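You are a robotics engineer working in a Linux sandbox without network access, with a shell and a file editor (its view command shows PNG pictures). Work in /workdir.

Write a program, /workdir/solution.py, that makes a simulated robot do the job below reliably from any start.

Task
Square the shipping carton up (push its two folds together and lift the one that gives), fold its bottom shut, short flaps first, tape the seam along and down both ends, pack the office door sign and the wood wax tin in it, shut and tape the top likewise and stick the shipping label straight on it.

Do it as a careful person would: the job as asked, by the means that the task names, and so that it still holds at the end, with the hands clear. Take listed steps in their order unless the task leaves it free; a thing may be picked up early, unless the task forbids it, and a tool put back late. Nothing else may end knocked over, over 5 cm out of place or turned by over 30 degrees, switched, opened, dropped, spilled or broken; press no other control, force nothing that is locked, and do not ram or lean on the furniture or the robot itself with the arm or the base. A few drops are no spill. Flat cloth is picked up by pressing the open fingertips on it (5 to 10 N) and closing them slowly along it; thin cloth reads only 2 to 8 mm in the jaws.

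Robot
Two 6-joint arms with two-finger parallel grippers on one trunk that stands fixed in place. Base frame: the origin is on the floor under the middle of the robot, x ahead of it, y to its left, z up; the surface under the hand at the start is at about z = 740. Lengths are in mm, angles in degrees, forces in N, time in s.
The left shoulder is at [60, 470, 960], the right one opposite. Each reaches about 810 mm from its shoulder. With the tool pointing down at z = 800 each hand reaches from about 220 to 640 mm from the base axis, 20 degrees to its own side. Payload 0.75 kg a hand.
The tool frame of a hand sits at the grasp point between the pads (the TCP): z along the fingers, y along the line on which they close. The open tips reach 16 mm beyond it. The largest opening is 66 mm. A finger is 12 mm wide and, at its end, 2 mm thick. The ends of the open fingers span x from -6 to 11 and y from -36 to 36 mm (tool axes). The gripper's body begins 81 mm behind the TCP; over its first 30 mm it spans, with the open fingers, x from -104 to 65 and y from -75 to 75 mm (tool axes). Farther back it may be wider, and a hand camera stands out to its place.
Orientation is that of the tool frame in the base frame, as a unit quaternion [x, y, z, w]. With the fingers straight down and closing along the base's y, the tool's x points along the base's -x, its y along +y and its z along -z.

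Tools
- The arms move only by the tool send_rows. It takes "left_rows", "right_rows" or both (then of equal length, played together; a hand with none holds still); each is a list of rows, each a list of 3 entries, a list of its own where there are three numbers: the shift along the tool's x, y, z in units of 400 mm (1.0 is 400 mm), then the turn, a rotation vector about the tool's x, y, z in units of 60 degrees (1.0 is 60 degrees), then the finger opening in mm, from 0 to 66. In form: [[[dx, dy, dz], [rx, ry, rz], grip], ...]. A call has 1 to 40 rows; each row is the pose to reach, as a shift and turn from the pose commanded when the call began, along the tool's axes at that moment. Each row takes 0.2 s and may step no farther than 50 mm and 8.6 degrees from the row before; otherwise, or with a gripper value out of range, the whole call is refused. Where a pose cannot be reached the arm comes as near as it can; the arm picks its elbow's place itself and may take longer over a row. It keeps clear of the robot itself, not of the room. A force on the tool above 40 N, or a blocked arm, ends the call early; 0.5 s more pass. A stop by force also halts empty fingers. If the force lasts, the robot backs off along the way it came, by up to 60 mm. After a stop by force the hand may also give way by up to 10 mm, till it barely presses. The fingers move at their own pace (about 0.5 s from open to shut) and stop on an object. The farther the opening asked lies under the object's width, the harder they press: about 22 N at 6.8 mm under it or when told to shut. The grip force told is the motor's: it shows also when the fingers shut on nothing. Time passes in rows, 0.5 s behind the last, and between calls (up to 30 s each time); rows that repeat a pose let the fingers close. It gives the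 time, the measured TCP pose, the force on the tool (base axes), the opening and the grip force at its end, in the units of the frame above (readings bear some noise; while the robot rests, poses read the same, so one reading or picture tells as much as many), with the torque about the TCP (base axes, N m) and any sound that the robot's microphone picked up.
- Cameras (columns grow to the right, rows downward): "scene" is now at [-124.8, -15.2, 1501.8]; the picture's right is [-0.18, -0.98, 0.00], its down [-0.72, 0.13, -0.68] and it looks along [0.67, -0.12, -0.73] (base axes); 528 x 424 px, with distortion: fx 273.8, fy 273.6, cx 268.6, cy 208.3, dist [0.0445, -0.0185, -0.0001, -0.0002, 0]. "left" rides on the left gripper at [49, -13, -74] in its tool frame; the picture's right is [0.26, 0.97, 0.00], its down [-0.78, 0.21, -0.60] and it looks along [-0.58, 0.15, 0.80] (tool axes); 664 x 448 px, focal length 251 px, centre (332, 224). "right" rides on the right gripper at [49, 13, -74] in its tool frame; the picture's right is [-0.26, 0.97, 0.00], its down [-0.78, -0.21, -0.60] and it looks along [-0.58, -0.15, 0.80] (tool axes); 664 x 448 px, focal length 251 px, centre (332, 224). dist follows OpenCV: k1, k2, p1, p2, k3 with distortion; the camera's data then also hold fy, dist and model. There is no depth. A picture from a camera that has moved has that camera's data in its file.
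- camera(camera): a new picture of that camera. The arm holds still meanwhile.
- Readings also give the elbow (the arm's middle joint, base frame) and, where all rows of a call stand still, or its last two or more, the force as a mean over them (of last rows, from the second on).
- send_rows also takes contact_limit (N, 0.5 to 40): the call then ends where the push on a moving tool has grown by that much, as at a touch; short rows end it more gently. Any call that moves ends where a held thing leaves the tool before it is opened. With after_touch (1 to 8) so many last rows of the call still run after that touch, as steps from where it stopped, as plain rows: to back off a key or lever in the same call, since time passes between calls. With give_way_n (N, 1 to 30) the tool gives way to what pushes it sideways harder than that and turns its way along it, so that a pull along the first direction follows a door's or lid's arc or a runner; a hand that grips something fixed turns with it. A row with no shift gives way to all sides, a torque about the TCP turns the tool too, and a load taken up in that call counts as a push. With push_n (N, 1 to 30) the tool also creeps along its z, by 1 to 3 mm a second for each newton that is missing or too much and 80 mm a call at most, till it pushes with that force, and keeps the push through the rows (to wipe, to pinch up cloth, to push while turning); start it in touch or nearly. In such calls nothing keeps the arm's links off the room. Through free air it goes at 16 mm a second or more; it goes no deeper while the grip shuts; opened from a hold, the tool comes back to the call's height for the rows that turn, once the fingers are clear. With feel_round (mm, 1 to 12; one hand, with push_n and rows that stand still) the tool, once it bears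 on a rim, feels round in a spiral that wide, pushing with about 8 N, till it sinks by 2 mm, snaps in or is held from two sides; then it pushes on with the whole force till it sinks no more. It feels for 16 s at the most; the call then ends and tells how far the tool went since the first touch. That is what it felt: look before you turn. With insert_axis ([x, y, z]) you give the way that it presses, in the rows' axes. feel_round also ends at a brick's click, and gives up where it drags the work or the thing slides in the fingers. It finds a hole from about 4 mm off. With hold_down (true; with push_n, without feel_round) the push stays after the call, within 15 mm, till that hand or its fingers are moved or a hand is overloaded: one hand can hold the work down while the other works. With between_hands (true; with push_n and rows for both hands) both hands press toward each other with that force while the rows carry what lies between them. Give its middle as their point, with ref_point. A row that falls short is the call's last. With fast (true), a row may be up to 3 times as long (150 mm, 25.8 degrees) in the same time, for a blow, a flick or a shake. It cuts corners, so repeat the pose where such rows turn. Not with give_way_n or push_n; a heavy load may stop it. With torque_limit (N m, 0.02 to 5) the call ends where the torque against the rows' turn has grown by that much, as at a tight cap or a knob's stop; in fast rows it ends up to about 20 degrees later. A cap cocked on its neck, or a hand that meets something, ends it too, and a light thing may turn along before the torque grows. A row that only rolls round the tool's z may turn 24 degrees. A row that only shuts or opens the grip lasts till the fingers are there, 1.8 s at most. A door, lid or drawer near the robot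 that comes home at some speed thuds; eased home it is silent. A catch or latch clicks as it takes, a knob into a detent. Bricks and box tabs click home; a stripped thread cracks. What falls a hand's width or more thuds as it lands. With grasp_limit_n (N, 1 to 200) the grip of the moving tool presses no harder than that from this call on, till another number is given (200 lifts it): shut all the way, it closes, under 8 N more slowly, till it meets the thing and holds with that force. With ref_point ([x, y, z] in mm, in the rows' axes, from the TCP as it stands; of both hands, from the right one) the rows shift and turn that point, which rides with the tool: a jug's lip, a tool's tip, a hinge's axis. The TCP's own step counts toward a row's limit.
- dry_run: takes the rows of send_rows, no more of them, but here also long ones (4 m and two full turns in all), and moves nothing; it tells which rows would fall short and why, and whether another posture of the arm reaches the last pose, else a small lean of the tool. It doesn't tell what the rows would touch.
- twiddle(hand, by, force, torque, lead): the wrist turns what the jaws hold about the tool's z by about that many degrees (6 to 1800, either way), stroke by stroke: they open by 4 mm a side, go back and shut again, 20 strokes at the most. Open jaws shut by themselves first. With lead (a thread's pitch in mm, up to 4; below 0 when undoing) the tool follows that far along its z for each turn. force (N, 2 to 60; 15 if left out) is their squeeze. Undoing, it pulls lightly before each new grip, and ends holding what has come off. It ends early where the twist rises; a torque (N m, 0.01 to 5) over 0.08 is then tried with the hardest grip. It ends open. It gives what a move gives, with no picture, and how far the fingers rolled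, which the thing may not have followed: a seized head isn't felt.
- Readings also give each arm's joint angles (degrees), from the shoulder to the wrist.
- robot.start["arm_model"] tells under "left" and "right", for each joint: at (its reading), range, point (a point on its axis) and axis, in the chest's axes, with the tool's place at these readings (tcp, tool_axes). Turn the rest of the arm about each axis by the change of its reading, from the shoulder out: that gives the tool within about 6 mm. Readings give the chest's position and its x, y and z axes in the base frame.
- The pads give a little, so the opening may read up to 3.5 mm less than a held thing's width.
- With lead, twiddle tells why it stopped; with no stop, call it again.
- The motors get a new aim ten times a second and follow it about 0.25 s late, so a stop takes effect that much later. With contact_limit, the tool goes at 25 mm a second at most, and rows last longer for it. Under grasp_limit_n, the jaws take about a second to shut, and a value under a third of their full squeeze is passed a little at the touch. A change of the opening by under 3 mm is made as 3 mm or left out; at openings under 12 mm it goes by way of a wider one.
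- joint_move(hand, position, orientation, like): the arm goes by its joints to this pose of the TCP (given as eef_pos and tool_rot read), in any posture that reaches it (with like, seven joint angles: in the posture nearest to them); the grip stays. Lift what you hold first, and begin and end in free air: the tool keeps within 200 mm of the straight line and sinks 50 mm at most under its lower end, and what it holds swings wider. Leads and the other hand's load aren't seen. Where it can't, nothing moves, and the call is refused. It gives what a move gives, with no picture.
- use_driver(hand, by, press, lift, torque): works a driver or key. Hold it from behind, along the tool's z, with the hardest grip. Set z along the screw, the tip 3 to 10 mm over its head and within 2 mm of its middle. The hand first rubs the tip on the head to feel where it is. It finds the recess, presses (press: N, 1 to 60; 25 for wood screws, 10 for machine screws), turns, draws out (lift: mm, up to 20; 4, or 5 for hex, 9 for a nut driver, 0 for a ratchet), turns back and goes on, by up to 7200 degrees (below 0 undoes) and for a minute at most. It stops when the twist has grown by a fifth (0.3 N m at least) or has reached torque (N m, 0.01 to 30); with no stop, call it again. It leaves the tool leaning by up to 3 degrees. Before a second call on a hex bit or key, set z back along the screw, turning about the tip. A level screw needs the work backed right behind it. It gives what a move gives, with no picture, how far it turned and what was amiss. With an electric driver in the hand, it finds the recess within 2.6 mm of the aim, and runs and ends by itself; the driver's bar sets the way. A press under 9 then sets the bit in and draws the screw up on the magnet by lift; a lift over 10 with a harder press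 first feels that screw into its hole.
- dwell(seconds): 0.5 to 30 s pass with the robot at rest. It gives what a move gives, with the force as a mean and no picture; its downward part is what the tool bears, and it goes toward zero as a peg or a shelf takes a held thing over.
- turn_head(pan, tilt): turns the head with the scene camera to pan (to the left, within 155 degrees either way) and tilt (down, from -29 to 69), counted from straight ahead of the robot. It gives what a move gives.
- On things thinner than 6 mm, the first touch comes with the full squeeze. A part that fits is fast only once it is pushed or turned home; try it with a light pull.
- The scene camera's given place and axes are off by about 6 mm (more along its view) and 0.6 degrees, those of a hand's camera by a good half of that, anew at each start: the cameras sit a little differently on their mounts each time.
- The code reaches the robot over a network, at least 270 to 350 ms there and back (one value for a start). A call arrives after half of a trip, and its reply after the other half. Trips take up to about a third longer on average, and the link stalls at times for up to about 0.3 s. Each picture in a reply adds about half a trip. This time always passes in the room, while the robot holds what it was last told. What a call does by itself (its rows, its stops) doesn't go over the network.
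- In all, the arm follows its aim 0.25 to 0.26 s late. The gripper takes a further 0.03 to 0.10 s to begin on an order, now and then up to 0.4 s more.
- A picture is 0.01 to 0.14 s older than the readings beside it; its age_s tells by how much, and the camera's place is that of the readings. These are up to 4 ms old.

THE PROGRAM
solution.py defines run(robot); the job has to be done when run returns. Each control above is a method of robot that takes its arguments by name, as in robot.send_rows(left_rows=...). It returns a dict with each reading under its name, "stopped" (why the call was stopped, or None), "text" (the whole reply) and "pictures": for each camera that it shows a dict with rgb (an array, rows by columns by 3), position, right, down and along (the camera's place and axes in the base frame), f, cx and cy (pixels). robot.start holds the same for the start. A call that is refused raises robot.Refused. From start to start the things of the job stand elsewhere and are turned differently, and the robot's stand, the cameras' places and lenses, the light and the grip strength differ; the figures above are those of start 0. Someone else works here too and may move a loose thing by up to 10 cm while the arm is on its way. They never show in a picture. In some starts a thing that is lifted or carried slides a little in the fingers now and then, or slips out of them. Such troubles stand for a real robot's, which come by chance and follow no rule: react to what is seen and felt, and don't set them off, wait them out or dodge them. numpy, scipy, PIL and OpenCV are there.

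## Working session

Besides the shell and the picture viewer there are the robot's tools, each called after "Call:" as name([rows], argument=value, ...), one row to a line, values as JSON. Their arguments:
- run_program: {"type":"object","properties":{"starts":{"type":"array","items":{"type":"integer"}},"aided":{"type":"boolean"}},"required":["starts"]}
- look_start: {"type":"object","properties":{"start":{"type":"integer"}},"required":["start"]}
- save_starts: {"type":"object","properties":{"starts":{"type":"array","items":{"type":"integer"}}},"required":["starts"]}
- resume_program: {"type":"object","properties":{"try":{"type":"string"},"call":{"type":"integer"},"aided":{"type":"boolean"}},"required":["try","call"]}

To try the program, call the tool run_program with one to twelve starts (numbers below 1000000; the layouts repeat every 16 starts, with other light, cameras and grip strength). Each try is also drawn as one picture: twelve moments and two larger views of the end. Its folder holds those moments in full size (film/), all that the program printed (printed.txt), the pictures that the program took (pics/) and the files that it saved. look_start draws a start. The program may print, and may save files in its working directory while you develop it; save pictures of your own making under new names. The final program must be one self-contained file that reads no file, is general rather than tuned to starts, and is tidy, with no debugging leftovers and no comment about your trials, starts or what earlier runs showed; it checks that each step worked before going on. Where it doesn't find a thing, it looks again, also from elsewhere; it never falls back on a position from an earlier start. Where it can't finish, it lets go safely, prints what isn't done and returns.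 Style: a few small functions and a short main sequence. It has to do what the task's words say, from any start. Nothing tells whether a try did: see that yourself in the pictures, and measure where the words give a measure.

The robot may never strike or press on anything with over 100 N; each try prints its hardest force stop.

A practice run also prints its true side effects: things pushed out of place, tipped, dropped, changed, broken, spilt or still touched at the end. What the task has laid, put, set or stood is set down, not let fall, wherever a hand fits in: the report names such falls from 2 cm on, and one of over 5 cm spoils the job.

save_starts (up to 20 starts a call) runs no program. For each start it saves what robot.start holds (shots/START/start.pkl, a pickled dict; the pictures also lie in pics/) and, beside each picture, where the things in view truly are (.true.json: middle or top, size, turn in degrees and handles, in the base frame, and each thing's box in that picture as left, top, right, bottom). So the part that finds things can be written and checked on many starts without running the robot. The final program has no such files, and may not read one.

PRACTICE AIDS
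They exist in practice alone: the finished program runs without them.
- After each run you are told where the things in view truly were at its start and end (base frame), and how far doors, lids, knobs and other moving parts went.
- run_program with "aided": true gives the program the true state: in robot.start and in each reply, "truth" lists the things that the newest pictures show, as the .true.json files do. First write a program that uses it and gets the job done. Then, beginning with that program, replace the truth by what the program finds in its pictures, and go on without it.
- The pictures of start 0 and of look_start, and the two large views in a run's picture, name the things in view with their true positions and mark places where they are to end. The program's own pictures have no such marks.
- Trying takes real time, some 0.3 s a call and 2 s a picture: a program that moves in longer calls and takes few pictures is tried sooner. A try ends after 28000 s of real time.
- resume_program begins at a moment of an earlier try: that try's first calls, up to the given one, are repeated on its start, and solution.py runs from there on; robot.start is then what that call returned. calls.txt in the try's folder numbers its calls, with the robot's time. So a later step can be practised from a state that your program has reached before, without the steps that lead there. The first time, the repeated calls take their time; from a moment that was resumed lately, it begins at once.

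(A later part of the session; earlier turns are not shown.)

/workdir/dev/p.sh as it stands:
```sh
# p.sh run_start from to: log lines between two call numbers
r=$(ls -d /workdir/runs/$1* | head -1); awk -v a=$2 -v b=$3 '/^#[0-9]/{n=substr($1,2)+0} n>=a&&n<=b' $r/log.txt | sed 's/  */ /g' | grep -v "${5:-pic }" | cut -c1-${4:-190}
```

Call:
resume_program(try="075_start13", call=157, aided=true)

```text
start 13: the program ran to its end; ended at 506 s after 51 calls; force stops 0; side effects: none; picture: runs/077_start13/film.png
truly, at the start (base frame, mm): shipping carton middle [469.0, -147.0, 742.0], turned -75.0 degrees; office door sign middle [474.0, 88.0, 752.0], turned 19.0 degrees; shipping carton inside top [426.0, -158.0, 818.0], turned -75.0 degrees; wood wax tin middle [444.0, 184.0, 753.0], turned 113.0 degrees; shipping label middle [640.0, 133.0, 815.0], turned -108.0 degrees; shipping carton left bottom flap middle [378.0, -135.0, 748.0], turned to 0.0 degrees (shut 90.0, open 0.0); shipping carton front bottom flap middle [383.0, -170.0, 742.0], turned to 0.0 degrees (shut 90.0, open 0.0); shipping carton left wall middle [460.0, -113.0, 748.0], turned to 2.0 degrees (shut 90.0, open 0.0); shipping carton back bottom flap middle [421.0, -315.0, 751.0], turned to 0.0 degrees (shut 90.0, open 0.0); shipping carton left top flap middle [542.0, -92.0, 748.0], turned to 0.0 degrees (shut 90.0, open 0.0); shipping carton front top flap middle [555.0, -125.0, 742.0], turned to 0.0 degrees (shut 90.0, open 0.0); shipping carton back wall middle [507.0, -292.0, 751.0], turned to 178.0 degrees (shut 90.0, open 0.0); shipping carton back top flap middle [593.0, -270.0, 751.0], turned to 0.0 degrees (shut 90.0, open 0.0)
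truly, at the end (base frame, mm): shipping carton middle [443.0, -30.0, 866.0], turned 146.0 degrees; office door sign middle [559.0, 331.0, 752.0], turned 0.0 degrees; shipping carton inside top [401.0, -94.0, 911.0], turned 146.0 degrees; wood wax tin middle [395.0, 330.0, 753.0], turned 151.0 degrees; shipping label middle [640.0, 133.0, 815.0], turned -108.0 degrees; shipping carton back bottom flap middle [319.0, -128.0, 955.0], turned to -7.2 degrees (shut 90.0, open 0.0); shipping carton back wall middle [322.0, -124.0, 866.0], turned to 108.9 degrees (shut 90.0, open 0.0); shipping carton left bottom flap middle [474.0, -139.0, 951.0], turned to 2.9 degrees (shut 90.0, open 0.0)
truly, parts that move: shipping carton left bottom flap turns from 90 (shut) to 0 (open) degrees: 0 at the start, -2.8 to 8.3 on the way, 2.9 at the end; shipping carton front bottom flap turns from 90 (shut) to 0 (open) degrees: 0 at the start, -9.1 to 0 on the way, -7.8 at the end; shipping carton left wall turns from 90 (shut) to 0 (open) degrees: 2 at the start, 2 to 135 on the way, 71.1 at the end; shipping carton back bottom flap turns from 90 (shut) to 0 (open) degrees: 0 at the start, -7.3 to 0 on the way, -7.2 at the end; shipping carton left top flap turns from 90 (shut) to 0 (open) degrees: 0 at the start, -0.1 to 0 on the way, -0.1 at the end; shipping carton front top flap turns from 90 (shut) to 0 (open) degrees: 0 at the start, -0.7 to 2.5 on the way, 1.2 at the end; shipping carton back wall turns from 90 (shut) to 0 (open) degrees: 178 at the start, 45 to 178 on the way, 108.9 at the end; shipping carton back top flap turns from 90 (shut) to 0 (open) degrees: 0 at the start, -0.5 to 1.2 on the way, 0.5 at the end
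Trouble: a short flap does not go down
Trouble: a short flap does not go down
FAILED at fold its short bottom flaps
step 6 506s
```

```bash
cd /workdir; sh dev/p.sh 077 160 230 175; python3 dev/show.py 077 : 3 .6
```

```text
#160 370s carton L[241 429 1068] e[1 -1 -2] F[1 -2 2] w0 R[229 -488 1068] e[-1 2 -2] F[1 1 1] w0 Bbf=-7 C[451 -32 866] y136 t90
 CARTON inverted 0.88 [407 -92 -44 94 -9 0 -7 -1] err [9 -5 0] Bbf=-7 C[451 -32 866] y136 t90
#162 375s fold_short_flap L[404 52 1030] e[0 4 -13] F[-4 3 -2] w48 R[548 -164 1044] e[1 -4 -14] F[-6 -3 -3] w0 Bbf=-7 C[451 -32 866] y136 t90 fbf=-8 lw=94
#164 377s fold_short_flap L[417 21 956] e[1 3 -9] F[0 1 1] w48 R[549 -160 978] e[0 -3 -12] F[-7 -4 -2] w0 Bbf=-7 Btf=1 C[451 -32 866] y136 t90 fbf=-8 lw=94
#165 378s fold_short_flap L[415 19 957] e[-1 1 -8] F[-2 3 -2] w48 R[550 -159 986] e[1 -1 -4] F[-5 -2 -2] w0 Bbf=-7 Btf=1 C[451 -32 866] y136 t90 fbf=-8 lw=94
#166 379s fold_short_flap L[415 17 958] e[-1 -1 -7] F[1 -1 -1] w48 R[551 -157 987] e[1 1 -4] F[0 0 0] w0 Bbf=-7 Btf=1 C[451 -32 866] y136 t90 fbf=-8 lw=94
#167 382s fold_short_flap L[415 17 960] e[-1 -1 -5] F[-1 1 -1] w2 Bbf=-7 Btf=1 C[451 -32 867] y136 t90 fbf=-8 lw=91
#168 389s fold_short_flap R[470 -142 915] e[-5 19 29] F[-2 1 20] w0 Bbf=-7 C[451 -30 867] y136 t90 fbf=-9 ftf=2 lbf=8 lw=43
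 depth 21.68394948805053
#170 402s fold_short_flap R[478 -160 1067] e[-1 5 -2] F[-3 -2 -3] w0 Bbf=-7 C[450 -32 868] y136 t89 fbf=-8 lbf=2 lw=73
#171 403s fold_short_flap L[415 17 962] e[0 -1 -3] F[1 0 -1] w40 Bbf=-7 C[448 -32 866] y136 t90 fbf=-8 lbf=2 lw=73
#172 405s fold_short_flap L[401 47 1051] e[-2 -6 -7] F[0 0 -1] w40 Bbf=-7 C[448 -32 866] y136 t90 fbf=-8 lbf=2 lw=73
*** TROUBLE a short flap does not go down
#173 407s back_off L[401 47 1052] e[-2 -6 -6] F[0 0 -1] w40 Bbf=-7 C[448 -32 866] y136 t90 fbf=-8 lbf=2 lw=73
#174 408s back_off L[399 57 1084] e[1 -8 -1] F[4 -4 3] w40 Bbf=-7 C[448 -32 866] y136 t90 fbf=-8 lbf=2 lw=73
#175 410s back_off R[479 -160 1069] e[0 5 0] F[-1 -1 -1] w30 Bbf=-7 C[448 -32 866] y136 t90 fbf=-8 lbf=2 lw=73
#176 412s back_off R[482 -165 1094] e[2 7 -4] F[6 4 3] w30 Bbf=-7 C[448 -32 866] y136 t90 fbf=-8 lbf=2 lw=73
#177 416s withdraw L[241 428 1069] e[1 -2 -1] F[0 -2 2] w40 R[230 -490 1068] e[0 0 -2] F[1 0 2] w30 Bbf=-7 C[448 -32 866] y136 t90 lbf=2
 CARTON inverted 0.84 [387 -73 -43 74 -7 3 -7 0] err [-8 14 1] Bbf=-7 C[448 -32 866] y136 t90 lbf=2
#179 423s carry L[309 169 1042] e[0 5 -9] F[-2 3 -1] w56 R[421 -187 1033] e[-1 -3 -10] F[-4 -3 -2] w56 Bbf=-7 C[448 -32 866] y136 t90 fbf=-8 lbf=2 lw=73
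#180 426s carry L[345 28 1032] e[1 1 -9] F[-4 5 -2] w56 R[429 -176 1031] e[-1 -4 -10] F[-4 -3 -2] w56 Bbf=-7 C[448 -32 866] y136 t90 fbf=-8 lbf=2 lw=73
#182 428s carry L[345 27 962] e[1 1 -5] F[0 0 2] w56 R[431 -174 961] e[1 -3 -6] F[1 0 1] w56 Bbf=-7 C[448 -32 866] y136 t90 fbf=-8 lbf=2 lw=73
#183 429s carry L[345 28 961] e[0 2 -6] F[-3 3 0] w56 R[429 -171 960] e[-1 0 -7] F[1 0 0] w56 Bbf=-7 C[448 -32 866] y136 t90 fbf=-8 lbf=2 lw=73
#184 431s carry L[344 28 961] e[0 1 -6] F[-1 2 -1] w2 R[429 -172 960] e[-1 -1 -7] F[1 0 0] w2 Bbf=-7 C[448 -32 867] y136 t90 fbf=-8 lbf=1 lw=75
#185 440s carry L[285 4 965] e[-5 -6 -13] F[1 -6 0] w5 R[513 -173 973] e[-11 18 -5] F[-7 2 -3] w6 Bbf=-7 C[374 -11 876] y155 t93 fbf=-8 lbf=-3 lw=135 rbf=4
#186 446s carry L[339 10 971] e[-3 0 -7] F[-4 5 -2] w2 R[471 -190 965] e[-1 1 -13] F[6 3 0] w2 Bbf=-7 C[442 -27 873] y146 t89 fbf=-8 lbf=1 lw=90
#187 448s carry L[339 9 959] e[-3 -1 -4] F[1 -3 8] w2 R[472 -190 960] e[0 1 -3] F[3 3 5] w2 Bbf=-7 C[445 -27 866] y146 t90 fbf=-8 lw=89 rbf=1
#188 450s carry L[339 9 960] e[-2 -2 -3] F[1 -1 0] w40 R[473 -189 959] e[1 1 -4] F[2 1 0] w40 Bbf=-7 C[445 -27 866] y146 t90 fbf=-8 lw=89 rbf=1
#189 452s carry L[341 8 1025] e[-1 -2 -21] F[1 -3 -1] w40 R[470 -190 1042] e[-2 0 -4] F[-5 -4 -2] w40 Bbf=-7 C[445 -27 866] y146 t90 fbf=-8 lw=89 rbf=1
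#190 458s carton L[263 329 1062] e[0 -2 -4] F[2 -1 2] w40 R[274 -436 1064] e[1 0 -3] F[1 2 2] w40 Bbf=-7 C[445 -27 866] y146 t90 fbf=-8 lw=89 rbf=1
#191 460s carton L[240 428 1068] e[0 -2 -2] F[0 -1 2] w40 R[228 -491 1067] e[-2 -1 -3] F[1 0 1] w40 Bbf=-7 C[445 -27 866] y146 t90
 CARTON inverted 0.87 [406 -92 -34 89 -8 0 -7 1] err [4 -1 0] Bbf=-7 C[445 -27 866] y146 t90
#193 465s fold_short_flap L[379 50 1032] e[0 4 -12] F[-3 4 -1] w48 R[554 -135 1046] e[0 -2 -11] F[-6 -4 -3] w0 Bbf=-7 C[445 -27 866] y146 t90 fbf=-8 lw=89 rbf=1
#195 467s fold_short_flap L[395 21 959] e[0 3 -6] F[1 0 2] w48 R[556 -135 982] e[0 -3 -8] F[-2 -1 0] w0 Bbf=-7 C[445 -27 866] y146 t90 fbf=-8 lw=89 rbf=1
#196 468s fold_short_flap L[395 19 959] e[0 1 -6] F[-3 4 -1] w48 R[555 -133 986] e[-1 -1 -4] F[-6 -3 -2] w0 Bbf=-7 C[445 -27 866] y146 t90 fbf=-8 lw=89 rbf=1
#197 469s fold_short_flap L[395 18 961] e[-1 0 -4] F[-2 3 -2] w48 R[556 -132 988] e[1 1 -2] F[-2 -1 0] w0 Bbf=-7 C[445 -27 866] y146 t90 fbf=-8 lw=89 rbf=1
#198 472s fold_short_flap L[394 17 962] e[-1 -1 -3] F[-1 1 0] w2 Bbf=-7 C[445 -28 867] y146 t90 fbf=-8 lw=89 rbf=1
#199 479s fold_short_flap R[478 -130 917] e[-6 19 30] F[-3 2 20] w0 Bbf=-7 C[445 -27 866] y146 t90 fbf=-9 ftf=2 lbf=8 lw=40 rbf=1
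 depth 20.071019424569158
#201 492s fold_short_flap R[491 -146 1057] e[3 6 -12] F[0 0 -2] w0 Bbf=-7 C[444 -29 867] y146 t89 fbf=-8 ftf=1 lbf=3 lw=71 rbf=1
#202 493s fold_short_flap L[394 17 962] e[-1 -1 -3] F[-1 0 -2] w40 Bbf=-7 C[443 -30 866] y146 t90 fbf=-8 ftf=1 lbf=3 lw=71 rbf=1
#203 495s fold_short_flap L[376 42 1045] e[0 -8 -12] F[1 0 -2] w40 Bbf=-7 C[443 -30 866] y146 t90 fbf=-8 ftf=1 lbf=3 lw=71 rbf=1
*** TROUBLE a short flap does not go down
#204 496s back_off L[376 42 1046] e[0 -8 -11] F[0 0 -3] w40 Bbf=-7 C[443 -30 866] y146 t90 fbf=-8 ftf=1 lbf=3 lw=71 rbf=1
#205 498s back_off L[372 52 1078] e[1 -8 -7] F[4 -5 1] w40 Bbf=-7 C[443 -30 866] y146 t90 fbf=-8 ftf=1 lbf=3 lw=71 rbf=1
#206 500s back_off R[491 -147 1061] e[2 5 -7] F[-1 -2 -2] w30 Bbf=-7 C[443 -30 866] y146 t90 fbf=-8 ftf=1 lbf=3 lw=71 rbf=1
#207 501s back_off R[492 -151 1092] e[4 9 -6] F[7 5 2] w30 Bbf=-7 C[443 -30 866] y146 t90 fbf=-8 ftf=1 lbf=3 lw=71 rbf=1
#208 506s withdraw L[238 431 1069] e[-2 1 -1] F[1 -2 2] w40 R[230 -491 1069] e[0 -1 -1] F[1 0 2] w30 Bbf=-7 C[443 -30 866] y146 t90 lbf=3
*** FAILED
=== end 6 #208 506s
/workdir/runs/077_start13 6
```

View /workdir/runs/077_start13/film.png

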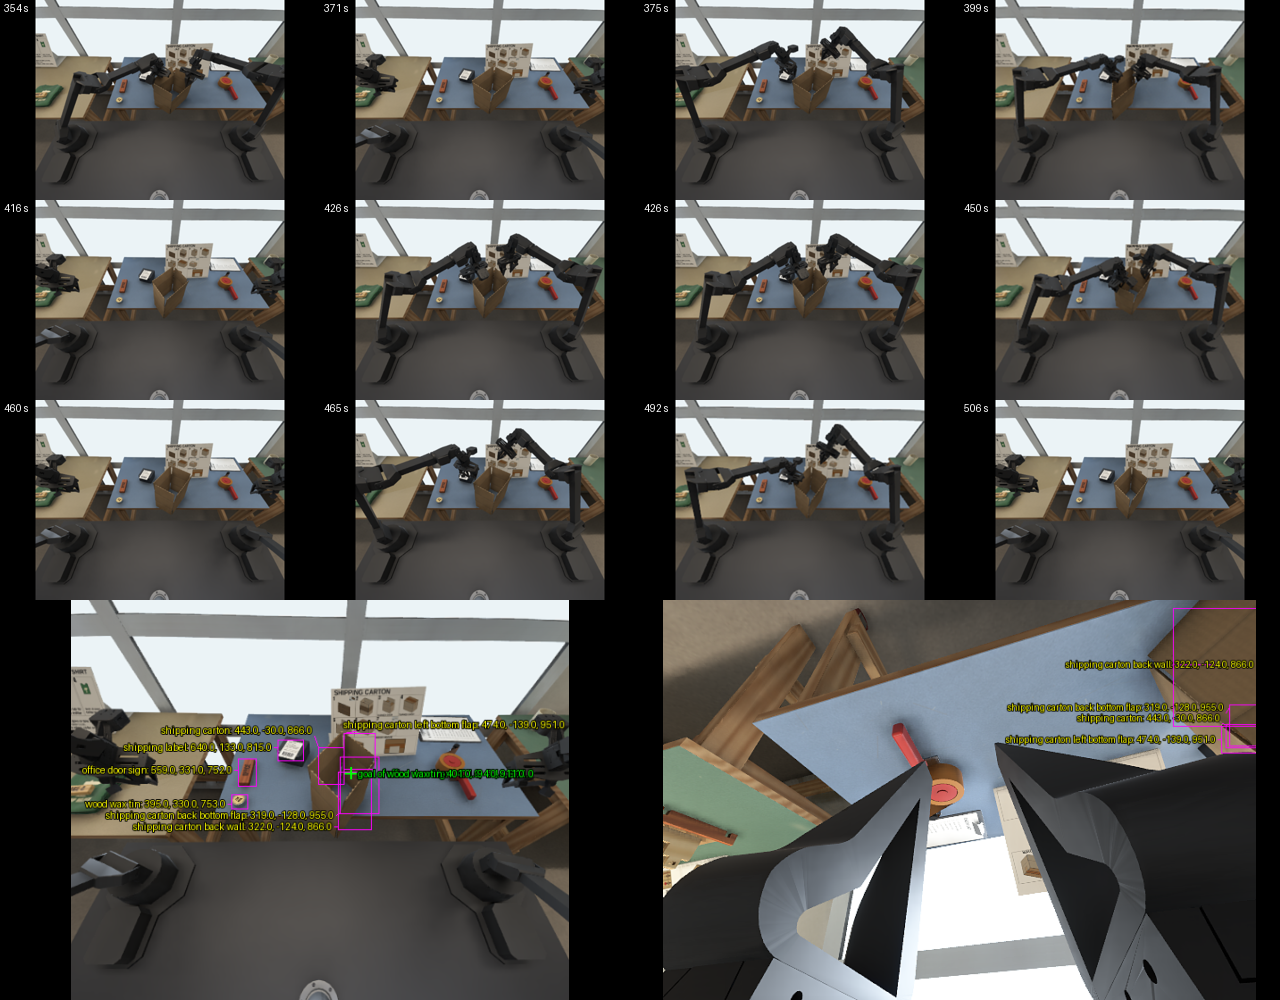

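```bash
cd /workdir; ls -lt dev/old | head -12; ls runs | tail -48 | paste -sd' '; ls runs/074_start0 | grep -v png; for r in runs/06[2-9]* runs/07[0-4]*; do n=$(grep -c "fold_short" $r/log.txt); [ $n -gt 0 ] && echo $r $n; done | paste -sd' '
```

```text
total 60
-rw-r--r-- 1 agent agent  5831 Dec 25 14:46 dbg.py
-rw-r--r-- 1 agent agent 19053 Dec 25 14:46 job.py
-rw-r--r-- 1 agent agent 12154 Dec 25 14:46 vision.py
-rw-r--r-- 1 agent agent  8250 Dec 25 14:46 motion.py
-rw-r--r-- 1 agent agent  4335 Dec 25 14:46 core.py
055_start9 056_start9 057_start9 058_start9 059_start9 060_start9 061_start9 063_start12 063_start6 063_start8 063_start9 064_start0 064_start10 064_start13 064_start15 064_start2 064_start3 064_start6 064_start8 065_start0 066_start0 066_start10 066_start13 066_start15 066_start2 066_start8 067_start0 067_start13 067_start15 067_start8 068_start0 068_start13 068_start15 068_start8 069_start13 070_start0 071_start0 072_start0 073_start0 074_start0 075_start0 075_start11 075_start13 075_start15 075_start4 075_start8 076_start13 077_start13
calls.txt
film
log.txt
pics
pics.pkl
printed.txt
solution.py
states.pkl
runs/066_start0 21 runs/066_start10 27 runs/066_start13 7 runs/066_start15 14 runs/066_start2 14 runs/067_start0 7 runs/067_start13 11 runs/067_start15 7 runs/067_start8 7 runs/068_start0 7 runs/068_start13 9 runs/068_start15 7 runs/069_start13 15 runs/074_start0 18
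```

```bash
cd /workdir; for r in 066_start0 068_start0 074_start0; do echo "#### $r"; awk '/^def fold_short_flap/,/^def shut_long/' runs/$r/solution.py | head -48; done | cut -c1-170
```

```text
#### 066_start0
def fold_short_flaps(bot, bench):
    """Holds both short flaps far past level for a while, so that they spring back no higher than level."""
    box = bench.box

    def at(u, z, lean=0, push=0):
        return {h: reaching(h, box(u * MIRROR[h], 0, z - 8), leaning(box, h, lean), 0, force=box.u * MIRROR[h] * push)
                for h in HANDS}

    arc = [(112 - 53 * sin(a) + 7 * cos(a), 53 * cos(a) + 4 * sin(a), 12 - a / 6) for a in (0, 30, 45, 60, 75)]
    bench.hover(**at(146, 130, 12))
    bot.move(**at(146, 55, 12))
    bot.settle(*HANDS, tolerance=4, tries=1)
    bot.move(**together(*[at(*p) for p in arc + [(74, -10), (76, -30), (83, -43, -3, 4)]]), step=8)
    bot.call('dwell', seconds=9)
    bot.move(**together(at(78, -30), at(80, 60), at(100, 140, 12)), step=20)


def shut_long_flaps(bot, bench):
#### 068_start0
def fold_short_flaps(bot, bench):
    """Holds both short flaps far past level for a while, so that they spring back no higher than level."""
    box = bench.box

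    def at(u, z, lean=0, push=0):
        return {h: reaching(h, box(u * MIRROR[h], 0, z - 8), leaning(box, h, lean), 0, force=-box.u * MIRROR[h] * push)
                for h in HANDS}

    arc = [(112 - 56 * sin(a) + 7 * cos(a), 56 * cos(a) + 4 * sin(a), 12 - a / 7, push)
           for a, push in ((0, 2), (30, 5), (45, 4), (60, 2))]
    bench.hover(**at(146, 130, 12))
    bot.move(**at(146, 58, 12))
    bot.settle(*HANDS, tolerance=4, tries=1)
    bot.move(**together(*[at(*p) for p in arc + [(65, 17, 1, 1), (72, -10), (76, -30), (83, -43, -3, -4)]]), step=8)
    bot.call('dwell', seconds=9)
    P_('   depth', [box.local(arm.tip) for arm in bot.arms.values()])
    bot.move(**together(at(78, -30), at(80, 60), at(100, 140, 12)), step=20)


def shut_long_flaps(bot, bench):
#### 074_start0
def fold_short_flaps(bot, bench, shape):
    """Folds each short flap while the other hand steadies the carton, then holds both far past level for a while."""
    box = slide_to(bot, bench, bench.site, shape, SPREAD, FOLDED)

    def at(hand, u, z, lean=0, push=0):
        out = MIRROR[hand]
        return reaching(hand, box(u * out, 0, z - 8), leaning(box, hand, lean), 0, force=-box.u * out * push)

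    def both(*station):
        return {hand: at(hand, *station) for hand in HANDS}

    def arc(hand):
        return [at(hand, 112 - radius * sin(a) + 7 * cos(a), radius * cos(a) + 4 * sin(a), 13 - a / 8, push)
                for a, radius, push in ((0, 54, 2), (30, 54, 5), (50, 52, 4), (70, 50, 2), (88, 45, 0))]

    bench.hover(**both(146, 130, 12))
    bot.move(left=at('left', 146, 8, 18), right=at('right', 146, 56, 12))
    bot.settle(*HANDS, tolerance=4, tries=1)
    bot.move(left=at('left', 119, 8, 18, 2), right=arc('right'), step=8)
    bot.move(left=[at('left', 138, 8, 18), at('left', 138, 56, 13)] + arc('left'), step=8)
    bot.move(**together(both(72, -10), both(76, -30), both(83, -43, -3, -4)), step=8)
    bot.call('dwell', seconds=9)
    depth = -max(box.local(arm.tip)[2] for arm in bot.arms.values())
    P_('   depth', depth)
    bot.move(**together(both(78, -30), both(80, 60), both(100, 140, 12)), step=20)
    check(depth > 38, 'the short flaps do not go down')
    bench.carton((shape, SPREAD), (shape, FOLDED))
    check(min(bench.state[2], bench.state[4]) > 60, 'the short flaps have sprung back')


def shut_long_flaps(bot, bench):
```

```bash
cd /workdir; for r in 066_start0 066_start15 067_start13 068_start0 068_start13 068_start15 069_start13 074_start0; do echo "#### $r"; grep -E "fold_short|TROUBLE" runs/$r/log.txt | grep -vE "e\[[^]]*\] F\[[^]]*\] w[0-9]* R.*lw=(8[5-9]|9[0-9])$" | sed 's/  */ /g; s/fold_short_flaps\?//; s/ [A-Za-z]*tf=-\?[0-9]\b//g' | tail -n +3 | head -6 | cut -c1-175; done
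```

```text
#### 066_start0
*** TROUBLE the flap was missed
#208 450s  L[230 244 1059] e[0 3 -6] F[-1 3 -2] w0 R[417 -229 1051] e[0 -2 -10] F[-5 -3 -2] w0 Bbf=-1 C[390 -20 866] y143 t90 fbf=-1 lbf=1 lw=86 rbf=-1
#209 456s  L[221 54 1051] e[2 3 -9] F[0 5 -2] w0 R[457 -177 1047] e[2 -2 -12] F[-5 -3 -2] w0 Bbf=-1 C[390 -20 866] y143 t90 fbf=-1 lbf=1 lw=86 rbf=-1
#210 458s  L[219 8 1049] e[2 2 -10] F[-1 4 -2] w0 R[457 -177 1047] e[2 -2 -11] F[-5 -3 -2] w0 Bbf=-1 C[390 -20 866] y143 t90 fbf=-1 lbf=1 lw=86 rbf=-1
#212 460s  L[217 7 977] e[1 2 -7] F[1 -1 2] w0 R[457 -175 966] e[2 -1 -18] F[7 5 0] w0 Bbf=-1 C[390 -20 866] y143 t90 fbf=-1 lbf=1 lw=86 rbf=-1
#213 461s  L[217 7 977] e[1 2 -7] F[1 0 0] w0 R[456 -176 975] e[1 -1 -9] F[7 5 0] w0 Bbf=-1 C[390 -20 866] y143 t90 fbf=-1 lbf=1 lw=86 rbf=-1
#### 066_start15
*** TROUBLE stopped in row 22 (left hand): the arm was blocked (hand on something outside); the commanded pose is now the measured one
#231 521s  L[244 254 1059] e[-1 4 -6] F[-1 3 -3] w0 R[457 -187 1050] e[1 -5 -10] F[-4 -3 -2] w0 Bbf=1 C[422 12 866] y144 t90 lbf=94 lw=88 rbf=68
#232 527s  L[252 73 1049] e[1 3 -11] F[-2 4 -2] w0 R[493 -138 1048] e[2 -3 -11] F[-5 -3 -2] w0 Bbf=1 C[422 12 866] y144 t90 lbf=94 lw=88 rbf=68
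#233 529s  L[253 46 1048] e[1 3 -10] F[-1 5 -4] w0 R[493 -137 1048] e[2 -3 -10] F[-4 -3 -1] w0 Bbf=1 C[422 12 866] y144 t90 lbf=94 lw=88 rbf=68
#235 531s  L[252 43 981] e[1 0 -3] F[1 0 2] w0 R[495 -136 976] e[3 -3 -7] F[-3 -2 1] w0 Bbf=1 C[422 12 866] y144 t90 lbf=94 lw=88 rbf=68
#236 532s  R[491 -133 975] e[-1 0 -9] F[-3 -3 -1] w0 Bbf=1 C[422 12 866] y144 t90 lbf=94 lw=88 rbf=68
#### 067_start13
#181 424s  L[311 103 1050] e[1 4 -10] F[-2 4 -1] w0 R[500 -202 1049] e[0 -3 -10] F[-4 -3 -2] w0 Bbf=-34 C[467 -27 866] y127 t90 fbf=-9 lw=95 rbf=1
#182 427s  L[323 42 1048] e[1 2 -10] F[-2 4 -2] w0 R[500 -202 1049] e[0 -3 -10] F[-4 -2 -2] w0 Bbf=-34 C[467 -27 866] y127 t90 fbf=-9 lw=95 rbf=1
#184 429s  L[323 42 979] e[0 1 -5] F[1 0 1] w0 R[501 -200 979] e[1 -1 -5] F[0 1 1] w0 Bbf=-34 C[467 -27 866] y127 t90 fbf=-9 lw=95 rbf=1
#185 430s  L[323 41 977] e[0 0 -6] F[1 -2 2] w0 R[501 -200 977] e[0 -1 -6] F[0 0 0] w0 Bbf=-34 C[467 -27 866] y127 t90 fbf=-9 lw=95 rbf=1
#186 435s  L[364 -27 964] e[0 -1 4] F[-1 -1 4] w0 R[481 -165 931] e[-1 2 4] F[0 -3 0] w0 STOP row 22 (left hand): the force on the tool passed its limit Bbf=-34 C[453 -33 866]
*** TROUBLE stopped in row 22 (left hand): the force on the tool passed its limit at 44 N (the readings are from after the stop); the commanded pose is now the measured one
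#### 068_start0
#251 599s  L[256 -19 1055] e[1 0 -14] F[3 -7 3] w0 R[404 -156 1067] e[-3 3 -1] F[-5 -3 -4] w0 Bbf=-7 C[381 -22 866] y138 t90 fbf=-8 lbf=88 lw=91 rbf=92
*** TROUBLE stopped in row 1 (right hand): the force on the tool passed its limit at 41 N (the readings are from after the stop); the commanded pose is now the measured one
*** TROUBLE stopped in row 1 (right hand): the force on the tool passed its limit at 42 N (the readings are from after the stop); the commanded pose is now the measured one
#### 068_start13
#310 757s  L[350 -30 910] e[20 5 26] F[6 -2 18] w0 R[459 -148 905] e[-4 15 18] F[0 2 17] w0 Bbf=-7 Btf=11 C[373 -14 862] y144 t89 fbf=-22 ftf=-22 lbf=4 lw=88 rbf=22
#312 770s  L[323 -21 1051] e[1 -1 -17] F[1 -2 -2] w0 R[466 -165 1063] e[-1 3 -5] F[-6 -3 -3] w0 Bbf=-7 C[379 -6 865] y144 t90 fbf=-11 ftf=-12 lbf=6 lw=88 rbf=22
*** TROUBLE stopped in row 19 (left hand): the arm was blocked (hand on something outside); the commanded pose is now the measured one
#347 874s  L[284 166 1053] e[-1 6 -8] F[0 3 -1] w0 R[448 -178 1049] e[0 -3 -10] F[-4 -2 -2] w0 Bbf=-8 C[432 1 866] y120 t90 fbf=-8 ftf=-10 lbf=5 lw=97 rbf=21
#348 876s  L[299 90 1049] e[0 -1 0] F[-3 4 -1] w0 R[448 -178 1049] e[0 0 0] F[-5 -3 -2] w0 STOP ut of reach Bbf=-8 C[432 1 866] y120 t90 fbf=-8 ftf=-10 lbf=5 lw=97 rbf=21
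*** TROUBLE a pose is out of reach
#### 068_start15
#243 568s  L[263 -24 1053] e[3 -3 -16] F[3 -7 3] w0 R[408 -159 1067] e[-3 3 -1] F[-4 -3 -2] w0 Bbf=-7 C[385 -33 866] y137 t90 fbf=-8 lbf=92 lw=92 rbf=92
*** TROUBLE stopped in row 1 (right hand): the force on the tool passed its limit at 44 N (the readings are from after the stop); the commanded pose is now the measured one
*** TROUBLE stopped in row 1 (right hand): the force on the tool passed its limit at 43 N (the readings are from after the stop); the commanded pose is now the measured one
#### 069_start13
#314 756s  L[341 -34 969] e[-3 2 -3] F[-4 6 -2] w0 R[440 -136 961] e[-2 2 -10] F[5 4 1] w0 Bbf=-7 C[403 -1 868] y142 t91 fbf=-8 lbf=4 lw=82 rbf=21
#316 758s  L[344 -42 958] e[-5 1 -3] F[-4 7 -1] w0 R[441 -135 952] e[2 0 -8] F[5 4 2] w0 Bbf=-7 C[400 3 867] y143 t90 fbf=-8 lbf=6 lw=83 rbf=21
#318 760s  L[345 -46 948] e[-4 -1 2] F[0 -1 1] w0 R[439 -136 939] e[0 1 -7] F[3 3 1] w0 Bbf=-7 C[390 7 871] y144 t92 fbf=-8 lbf=4 lw=82 rbf=21
#320 762s  L[342 -39 924] e[-2 2 5] F[-3 4 4] w0 R[443 -141 920] e[-3 4 1] F[1 1 1] w0 Bbf=-7 C[394 7 869] y144 t91 fbf=-8 lbf=4 lw=82 rbf=21
#322 764s  L[351 -36 919] e[10 3 20] F[3 -1 16] w0 R[447 -142 908] e[-2 5 9] F[0 0 8] w0 Bbf=-7 C[395 4 867] y144 t90 fbf=-13 lbf=6 lw=82 rbf=21
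#324 766s  L[355 -31 916] e[24 5 32] F[10 -5 23] w0 R[459 -149 907] e[-4 13 20] F[-1 1 17] w0 Bbf=-7 C[395 3 866] y144 t90 fbf=-19 lw=82 rbf=21
#### 074_start0
*** TROUBLE the short flaps do not go down
#477 1183s  L[259 -68 856] e[-10 0 -5] F[-2 5 0] w0 C[352 -191 792] y154 t90 ltf=50 lw=91
#478 1185s  L[253 -68 830] e[8 -5 20] F[2 4 17] w0 R[410 -143 815] e[-1 2 2] F[0 0 2] w0 C[353 -192 792] y155 t90 ltf=50 lw=91
*** TROUBLE the short flaps do not go down
```

```bash
cd /workdir; for r in 066_start0 066_start10 066_start2 067_start0 067_start15 067_start8 068_start0 068_start13 068_start15; do echo "#### $r"; awk '/=== .* fold/,/=== .*tape/' $r runs/$r/log.txt 2>/dev/null | head -0; grep -E "fold_short" runs/$r/log.txt | sed 's/  */ /g; s/fold_short_flaps\?//; s/ [A-Za-z]*tf=-\?[0-9]\b//g' | sed -n '5,7p' | cut -c1-185; done; echo; sh dev/p.sh 074_start0 430 480 170 | grep -v "carton L\|withdraw\|back_off" | head -40
```

```text
#### 066_start0
#213 461s  L[217 7 977] e[1 2 -7] F[1 0 0] w0 R[456 -176 975] e[1 -1 -9] F[7 5 0] w0 Bbf=-1 C[390 -20 866] y143 t90 fbf=-1 lbf=1 lw=86 rbf=-1
#214 467s  L[272 -42 916] e[11 -6 31] F[-1 7 19] w0 R[407 -132 924] e[-4 11 38] F[-3 1 39] w0 C[382 -4 866] y149 t90 fbf=-1 lbf=109 lw=87 rbf=110
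#216 480s  L[256 -26 1054] e[2 -4 -15] F[2 -6 1] w0 R[415 -146 1067] e[-4 1 -2] F[-6 -3 -3] w0 C[377 -3 866] y146 t90 fbf=-1 lbf=63 lw=90 rbf=66
#### 066_start10
#236 529s  L[241 7 979] e[-1 1 -5] F[-1 1 -1] w0 R[471 -184 975] e[-2 -1 -9] F[-2 -2 -2] w0 Bbf=-3 C[403 -34 866] y140 t90 fbf=-1 lw=89
#237 535s  L[304 -38 917] e[-2 -2 3] F[-2 1 2] w0 R[424 -134 925] e[-2 3 7] F[1 0 3] w0 STOP row 24 (right hand): the force on the tool passed its limit Bbf=-3 C[359 9 866] y148 t90 fbf
#248 568s  L[219 250 1057] e[-2 3 -8] F[-1 3 -1] w0 R[407 -201 1051] e[1 -3 -9] F[-3 -3 -2] w0 Bbf=-3 C[362 7 866] y144 t90 fbf=-1 lbf=4 lw=89 rbf=36
#### 066_start2
#403 831s  L[220 9 977] e[1 3 -7] F[1 1 0] w0 R[448 -183 976] e[-1 0 -8] F[6 3 0] w0 Bbf=-5 C[378 -28 866] y140 t90 fbf=-2 lw=88 rbf=-1
#404 836s  L[270 -46 915] e[8 -9 31] F[4 -5 20] w0 R[396 -141 893] e[-10 9 7] F[-1 2 3] w0 Bbf=-3 C[377 -26 866] y140 t90 fbf=-1 lbf=150 lw=89 rbf=112
#406 849s  L[256 -27 1051] e[2 -4 -18] F[1 -3 0] w0 R[410 -154 1066] e[-3 0 -3] F[-5 -4 -2] w0 Bbf=-3 C[377 -22 866] y139 t90 fbf=-1 lbf=93 lw=89 rbf=68
#### 067_start0
#206 472s  R[435 -191 976] e[1 -1 -8] F[2 2 1] w0 Bbf=-32 C[408 -13 866] y128 t90 fbf=-10 lbf=1 lw=94
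#207 477s  L[291 -4 877] e[0 0 -7] F[0 2 1] w0 R[396 -138 890] e[-6 8 5] F[0 3 3] w0 Bbf=-32 C[412 -17 866] y126 t90 fbf=-10 lbf=151 lw=91 rbf=156
#209 490s  L[286 10 1053] e[4 -2 -15] F[3 -6 2] w0 R[405 -152 1060] e[-2 1 -8] F[-4 -3 -3] w0 Bbf=-32 C[408 -13 866] y126 t90 fbf=-10 lbf=93 lw=91 rbf=95
#### 067_start15
#353 862s  L[254 40 979] e[0 2 -5] F[-1 3 0] w0 R[438 -196 974] e[-1 0 -10] F[2 1 0] w0 Bbf=-31 C[408 -31 866] y128 t90 fbf=-10 lw=94 rbf=1
#354 867s  L[293 -17 884] e[1 -4 0] F[-1 0 2] w0 R[397 -144 891] e[-9 9 5] F[-2 3 2] w0 Bbf=-31 C[410 -32 866] y126 t90 fbf=-10 lbf=154 lw=92 rbf=147
#356 880s  L[286 -3 1054] e[3 -6 -14] F[3 -6 2] w0 R[407 -158 1067] e[-3 2 -1] F[-5 -2 -3] w0 Bbf=-30 C[409 -30 866] y126 t90 fbf=-10 lbf=94 lw=91 rbf=90
#### 067_start8
#178 408s  L[281 39 976] e[1 0 -8] F[2 -4 0] w0 R[456 -204 974] e[0 -1 -9] F[3 2 -1] w0 Bbf=-32 C[424 -29 866] y126 t90 fbf=-10 lw=95
#179 414s  L[315 -16 882] e[-2 -1 -2] F[1 0 2] w0 R[419 -150 892] e[-6 9 7] F[-1 3 3] w0 Bbf=-32 C[426 -31 866] y125 t90 fbf=-10 lbf=150 lw=92 rbf=154
#181 427s  L[308 -2 1051] e[1 -4 -18] F[4 -5 1] w0 R[428 -164 1063] e[-1 2 -5] F[-4 -2 -3] w0 Bbf=-32 C[425 -30 866] y125 t90 fbf=-10 lbf=92 lw=90 rbf=95
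#### 068_start0
#248 580s  L[221 13 980] e[1 1 -7] F[1 -3 1] w0 R[441 -191 978] e[0 -1 -9] F[5 3 0] w0 Bbf=-8 C[384 -24 866] y138 t90 fbf=-8 lbf=1 lw=93
#249 586s  L[270 -31 884] e[7 3 0] F[3 -2 2] w0 R[389 -142 894] e[-11 12 8] F[-1 3 4] w0 Bbf=-8 C[384 -25 866] y138 t90 fbf=-8 lbf=143 lw=91 rbf=149
#251 599s  L[256 -19 1055] e[1 0 -14] F[3 -7 3] w0 R[404 -156 1067] e[-3 3 -1] F[-5 -3 -4] w0 Bbf=-7 C[381 -22 866] y138 t90 fbf=-8 lbf=88 lw=91 rbf=92
#### 068_start13
#309 750s  L[289 13 974] e[-1 1 -12] F[1 -3 -1] w0 R[500 -200 980] e[-1 -1 -7] F[-2 -1 -1] w0 Bbf=-7 C[443 -36 866] y135 t90 fbf=-8 lw=92
#310 757s  L[350 -30 910] e[20 5 26] F[6 -2 18] w0 R[459 -148 905] e[-4 15 18] F[0 2 17] w0 Bbf=-7 Btf=11 C[373 -14 862] y144 t89 fbf=-22 ftf=-22 lbf=4 lw=88 rbf=22
#312 770s  L[323 -21 1051] e[1 -1 -17] F[1 -2 -2] w0 R[466 -165 1063] e[-1 3 -5] F[-6 -3 -3] w0 Bbf=-7 C[379 -6 865] y144 t90 fbf=-11 ftf=-12 lbf=6 lw=88 rbf=22
#### 068_start15
#240 549s  L[227 11 982] e[1 0 -5] F[1 0 0] w0 R[446 -194 979] e[1 -2 -8] F[3 2 0] w0 Bbf=-7 C[387 -36 866] y137 t90 fbf=-8 lw=93
#241 555s  L[274 -34 883] e[6 2 -1] F[1 1 2] w0 R[393 -144 893] e[-11 12 6] F[-1 2 3] w0 Bbf=-7 C[388 -35 866] y137 t90 fbf=-8 lbf=150 lw=92 rbf=150
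#243 568s  L[263 -24 1053] e[3 -3 -16] F[3 -7 3] w0 R[408 -159 1067] e[-3 3 -1] F[-4 -3 -2] w0 Bbf=-7 C[385 -33 866] y137 t90 fbf=-8 lbf=92 lw=92 rbf=92

 CARTON upright 0.95 [313 -50 -94 88 -12 0 -7 0] C[241 -37 792] y86 t90 lw=91
#431 1040s swivel L[363 185 1006] e[-1 5 -9] F[-2 2 -2] w66 R[209 -179 983] e[-2 -6 -7] F[-1 -2 -1] w66 Btf=-9 C[241 -37 792] y86 t90 ftf=-8 lw=91
#432 1043s swivel L[416 77 977] e[0 5 -13] F[-6 6 -2] w66 R[209 -178 983] e[-1 -5 -7] F[-1 -2 -1] w66 Btf=-9 C[241 -37 792] y86 t90 ftf=-8 lw=91
#434 1046s swivel L[405 68 848] e[0 5 -7] F[1 0 1] w66 R[218 -162 854] e[-4 1 -1] F[0 1 2] w66 Btf=-9 C[241 -37 792] y86 t90 ftf=-8 lw=91
#435 1047s swivel L[403 65 851] e[-2 2 -5] F[-4 4 0] w66 Btf=-9 C[241 -37 792] y86 t90 ftf=-8 lw=91
#436 1048s swivel L[404 62 851] e[-1 0 -5] F[0 -1 0] w66 R[221 -164 853] e[0 -1 -2] F[0 2 1] w66 Btf=-9 C[241 -37 792] y86 t90 ftf=-8 lw=91
 MOVED office door sign [353 -56 759] [374 -64 759] 0
 MOVED wood wax tin [285 -47 757] [327 -114 757] 0
#437 1054s swivel L[302 18 845] e[6 1 -6] F[5 -3 -2] w66 R[382 -203 845] e[-2 -7 -5] F[-4 -4 2] w66 Btf=-5 C[294 -144 792] y140 t90 ftf=-3 lw=91
#438 1058s swivel L[285 67 983] e[-2 -5 -7] F[0 1 -2] w66 R[393 -252 974] e[-1 -1 -16] F[0 0 -2] w66 Btf=-6 C[294 -144 792] y141 t90 ftf=-5 lw=91
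 CARTON upright 0.89 [339 -91 -40 88 -5 0 -5 0] C[294 -144 792] y141 t90 ftf=-5
#441 1070s fold_short_flaps L[231 245 1024] e[-2 5 -8] F[-1 3 -2] w0 R[426 -222 985] e[-3 -3 -9] F[-4 -3 -1] w0 Btf=-6 C[294 -144 792] y141 t90 ftf=-5 lw=91
#442 1076s fold_short_flaps L[226 56 984] e[1 6 -10] F[-1 4 -1] w0 R[453 -189 974] e[-1 -2 -11] F[-4 -2 -1] w0 Btf=-6 C[294 -144 792] y141 t90 ftf=-5 lw=91
#443 1078s fold_short_flaps L[226 9 975] e[2 5 -9] F[-2 4 0] w0 R[453 -189 974] e[-1 -2 -10] F[-4 -2 -1] w0 Btf=-6 C[294 -144 792] y141 t90 ftf=-5 lw=91
#445 1080s fold_short_flaps L[223 9 859] e[1 4 -4] F[0 -1 1] w0 R[454 -186 906] e[1 0 -5] F[1 1 1] w0 Btf=-6 C[294 -144 792] y141 t90 ftf=-5 lw=91
#446 1082s fold_short_flaps L[223 7 858] e[0 2 -4] F[0 2 0] w0 R[453 -187 906] e[-1 -1 -5] F[1 0 0] w0 Btf=-6 C[294 -144 792] y141 t90 ftf=-5 lw=91
#447 1086s fold_short_flaps L[239 -9 855] e[-8 3 -9] F[-4 6 0] w0 R[393 -138 863] e[3 -3 3] F[1 0 4] w0 Btf=-6 C[293 -143 792] y141 t90 ftf=-5 ltf=81 lw=91
#448 1092s fold_short_flaps L[279 -48 855] e[-7 0 -5] F[-2 4 1] w0 Btf=-6 C[345 -189 792] y142 t90 ftf=-5 ltf=47 lw=91 rtf=2
#449 1095s fold_short_flaps L[277 -47 829] e[10 -7 20] F[2 2 18] w0 R[408 -151 814] e[-3 1 1] F[1 0 2] w0 Btf=-6 C[345 -189 792] y142 t90 ftf=-5 ltf=47 lw=91 rtf=3
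 depth 33.97223659780025
#451 1108s fold_short_flaps L[259 -28 978] e[0 -3 -17] F[3 -7 1] w0 R[416 -159 985] e[-2 -2 -10] F[-3 -2 -2] w0 Btf=-6 C[345 -189 792] y142 t90 ftf=-7 ltf=47 lw=91
*** TROUBLE the short flaps do not go down
 CARTON upright 0.88 [387 -136 -38 88 -7 90 -6 90] C[345 -189 792] y142 t90 ftf=-7 ltf=47
#460 1136s swivel L[344 23 978] e[1 4 -12] F[-3 4 -1] w66 R[427 -295 981] e[-3 -5 -9] F[-3 -2 -1] w66 Btf=-6 C[345 -189 792] y142 t90 ftf=-7 ltf=47 lw=91
#462 1139s swivel L[348 6 849] e[3 2 -6] F[1 -1 2] w66 R[429 -280 853] e[0 -5 -2] F[2 0 1] w66 Btf=-6 C[345 -189 792] y142 t90 ftf=-7 ltf=47 lw=91
#463 1140s swivel L[344 6 846] e[-1 2 -10] F[2 -4 -1] w66 R[427 -274 852] e[-2 1 -3] F[1 0 1] w66 Btf=-6 C[345 -189 792] y142 t90 ftf=-7 ltf=47 lw=91
#464 1141s swivel L[342 7 847] e[-2 3 -8] F[1 -1 -2] w66 Btf=-6 C[345 -189 792] y142 t90 ftf=-7 ltf=47 lw=91
 MOVED office door sign [422 -106 759] [379 -60 759] 0
 MOVED wood wax tin [377 -158 757] [337 -115 757] 0
#465 1145s swivel L[297 18 846] e[1 2 -4] F[4 -4 -2] w66 R[388 -197 845] e[4 -1 -5] F[4 -1 4] w66 Btf=-5 C[308 -149 792] y146 t90 ftf=-6 ltf=47 lw=91
 MOVED office door sign [379 -60 759] [361 -66 759] 0
 MOVED wood wax tin [337 -115 757] [326 -125 757] 0
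#466 1149s swivel L[281 70 986] e[-6 -2 -4] F[0 -1 -2] w66 R[389 -247 976] e[-5 5 -14] F[-1 0 -2] w66 Btf=-6 C[300 -162 792] y153 t90 ftf=-7 ltf=47 lw=91
 CARTON upright 0.80 [329 -99 -27 87 -8 90 -6 90] C[300 -162 792] y153 t90 ftf=-7 ltf=47
#470 1162s fold_short_flaps L[218 216 1023] e[-1 7 -6] F[-1 2 -2] w0 R[413 -237 993] e[-2 -5 -8] F[-4 -3 -2] w0 Btf=-6 C[300 -162 792] y153 t90 ftf=-7 ltf=47 lw=91
#471 1167s fold_short_flaps L[201 -9 978] e[3 3 -10] F[-2 5 -1] w0 R[460 -171 974] e[-2 -3 -11] F[-5 -3 -1] w0 Btf=-6 C[300 -162 792] y153 t90 ftf=-7 ltf=47 lw=91
#472 1169s fold_short_flaps L[199 -27 973] e[3 4 -11] F[-1 6 -3] w0 R[460 -171 974] e[-2 -3 -11] F[-5 -3 -1] w0 Btf=-6 C[300 -162 792] y153 t90 ftf=-7 ltf=47 lw=91
#474 1171s fold_short_flaps L[199 -27 858] e[4 2 -5] F[-1 -2 2] w0 R[461 -168 904] e[-1 -1 -6] F[1 1 2] w0 Btf=-6 C[300 -162 792] y153 t90 ftf=-7 ltf=47 lw=91
#475 1172s fold_short_flaps L[195 -27 857] e[-1 3 -5] F[0 1 1] w0 R[460 -169 905] e[-2 -1 -5] F[0 0 0] w0 Btf=-6 C[300 -162 792] y153 t90 ftf=-7 ltf=47 lw=91
#476 1176s fold_short_flaps L[217 -38 857] e[-7 3 -6] F[-2 4 0] w0 R[386 -129 860] e[-4 2 -1] F[2 3 2] w0 Btf=-6 C[299 -162 792] y153 t90 ftf=-7 ltf=86 lw=91
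```

```bash
cd /workdir; grep -l "u, z, lean=0" runs/0{69,70,71,72,73}*/solution.py; sh dev/p.sh 069_start13 300 345 170 | grep -v "carton L\|withdraw\|back_off" | head -24; awk '/^def fold_short_flap/,/^def shut_long/' runs/069_start13/solution.py | head -30; awk '/^def exp/,0' runs/069_start13/solution.py | cut -c1-200 | head -30
```

```text
runs/069_start13/solution.py
runs/070_start0/solution.py
runs/071_start0/solution.py
runs/072_start0/solution.py
runs/073_start0/solution.py
 CARTON inverted 0.88 [395 -94 -45 92 -9 0 -8 -1] err [5 -2 0] Bbf=-7 C[443 -36 866] y135 t90 lw=92
#304 738s fold_short_flaps L[262 253 1059] e[0 5 -6] F[-1 1 -1] w0 R[463 -242 1051] e[-1 -3 -9] F[-4 -3 -2] w0 Bbf=-7 Btf=1 C[443 -36 866] y135 t90 fbf=-8 lw=92
#305 744s fold_short_flaps L[285 70 1050] e[2 2 -10] F[-2 3 -2] w0 R[500 -202 1049] e[0 -2 -10] F[-4 -2 -2] w0 Bbf=-7 Btf=1 C[443 -36 866] y135 t90 fbf=-8 lw=92
#306 746s fold_short_flaps L[291 14 1048] e[2 2 -11] F[-2 5 -2] w0 R[500 -202 1048] e[0 -2 -11] F[-4 -2 -1] w0 Bbf=-7 Btf=1 C[443 -36 866] y135 t90 fbf=-8 lw=92
#308 749s fold_short_flaps L[291 12 973] e[1 0 -14] F[1 -3 0] w0 R[503 -202 979] e[1 -3 -8] F[-3 0 1] w0 Bbf=-7 Btf=1 C[443 -36 866] y135 t90 fbf=-8 lw=92
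#309 750s fold_short_flaps L[290 13 976] e[1 1 -11] F[3 -4 1] w0 R[500 -200 981] e[-2 -1 -6] F[1 0 0] w0 Bbf=-7 Btf=1 C[443 -36 866] y135 t90 fbf=-8 lw=92
#310 752s fold_short_flaps L[304 -6 984] e[-7 1 -2] F[-3 5 -1] w0 R[482 -178 973] e[4 -4 -12] F[7 2 2] w0 Bbf=-7 Btf=1 C[442 -36 867] y135 t90 fbf=-8 lbf=3 lw=92 rbf=3
#312 754s fold_short_flaps L[326 -29 979] e[-11 -2 -2] F[-6 7 1] w0 R[459 -154 971] e[10 -9 -9] F[8 2 2] w0 Bbf=-7 C[420 -19 866] y140 t90 fbf=-8 lbf=13 lw=88 rbf=47
#314 756s fold_short_flaps L[341 -34 969] e[-3 2 -3] F[-4 6 -2] w0 R[440 -136 961] e[-2 2 -10] F[5 4 1] w0 Bbf=-7 C[403 -1 868] y142 t91 fbf=-8 ftf=1 lbf=4 lw=82 rbf=21
#316 758s fold_short_flaps L[344 -42 958] e[-5 1 -3] F[-4 7 -1] w0 R[441 -135 952] e[2 0 -8] F[5 4 2] w0 Bbf=-7 C[400 3 867] y143 t90 fbf=-8 ftf=1 lbf=6 lw=83 rbf=21
#318 760s fold_short_flaps L[345 -46 948] e[-4 -1 2] F[0 -1 1] w0 R[439 -136 939] e[0 1 -7] F[3 3 1] w0 Bbf=-7 C[390 7 871] y144 t92 fbf=-8 ftf=1 lbf=4 lw=82 rbf=21
#320 762s fold_short_flaps L[342 -39 924] e[-2 2 5] F[-3 4 4] w0 R[443 -141 920] e[-3 4 1] F[1 1 1] w0 Bbf=-7 C[394 7 869] y144 t91 fbf=-8 ftf=1 lbf=4 lw=82 rbf=21
#322 764s fold_short_flaps L[351 -36 919] e[10 3 20] F[3 -1 16] w0 R[447 -142 908] e[-2 5 9] F[0 0 8] w0 Bbf=-7 Btf=3 C[395 4 867] y144 t90 fbf=-13 ftf=-1 lbf=6 lw=82 rbf
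#324 766s fold_short_flaps L[355 -31 916] e[24 5 32] F[10 -5 23] w0 R[459 -149 907] e[-4 13 20] F[-1 1 17] w0 Bbf=-7 Btf=4 C[395 3 866] y144 t90 fbf=-19 ftf=-4 lw=82 rbf=
Traceback (most recent call last):
 File "solution.py", line 1640, in run
 if not persist(bot,bench,logged,*args): print('FAILED at',name); P_('*** FAILED'); break
 ~~~~~~~^^^^^^^^^^^^^^^^^^^^^^^^
 File "solution.py", line 1489, in persist
 step(bot, bench, *args)
 ~~~~^^^^^^^^^^^^^^^^^^^
 File "solution.py", line 1638, in logged
 try: step(*a)
 ~~~~^^^^
def fold_short_flaps(bot, bench):
    """Holds both short flaps far past level for a while, so that they spring back no higher than level."""
    box = bench.box

    def at(u, z, lean=0, push=0):
        return {h: reaching(h, box(u * MIRROR[h], 0, z - 8), leaning(box, h, lean), 0, force=-box.u * MIRROR[h] * push)
                for h in HANDS}

    arc = [(112 - 56 * sin(a) + 7 * cos(a), 56 * cos(a) + 4 * sin(a), 12 - a / 7, push)
           for a, push in ((0, 2), (30, 5), (45, 4), (60, 2))]
    bench.hover(**at(146, 130, 12))
    bot.move(**at(146, 58, 12))
    bot.settle(*HANDS, tolerance=4, tries=1)
    for p in arc + [(65, 17, 1, 1), (72, -10), (76, -30), (83, -43, -3, -4)]:
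        bot.move(**at(*p), step=8); bot.view('scene')
    1/0
    bot.call('dwell', seconds=9)
    P_('   depth', [box.local(arm.tip) for arm in bot.arms.values()])
    bot.move(**together(at(78, -30), at(80, 60), at(100, 140, 12)), step=20)


def shut_long_flaps(bot, bench):
```

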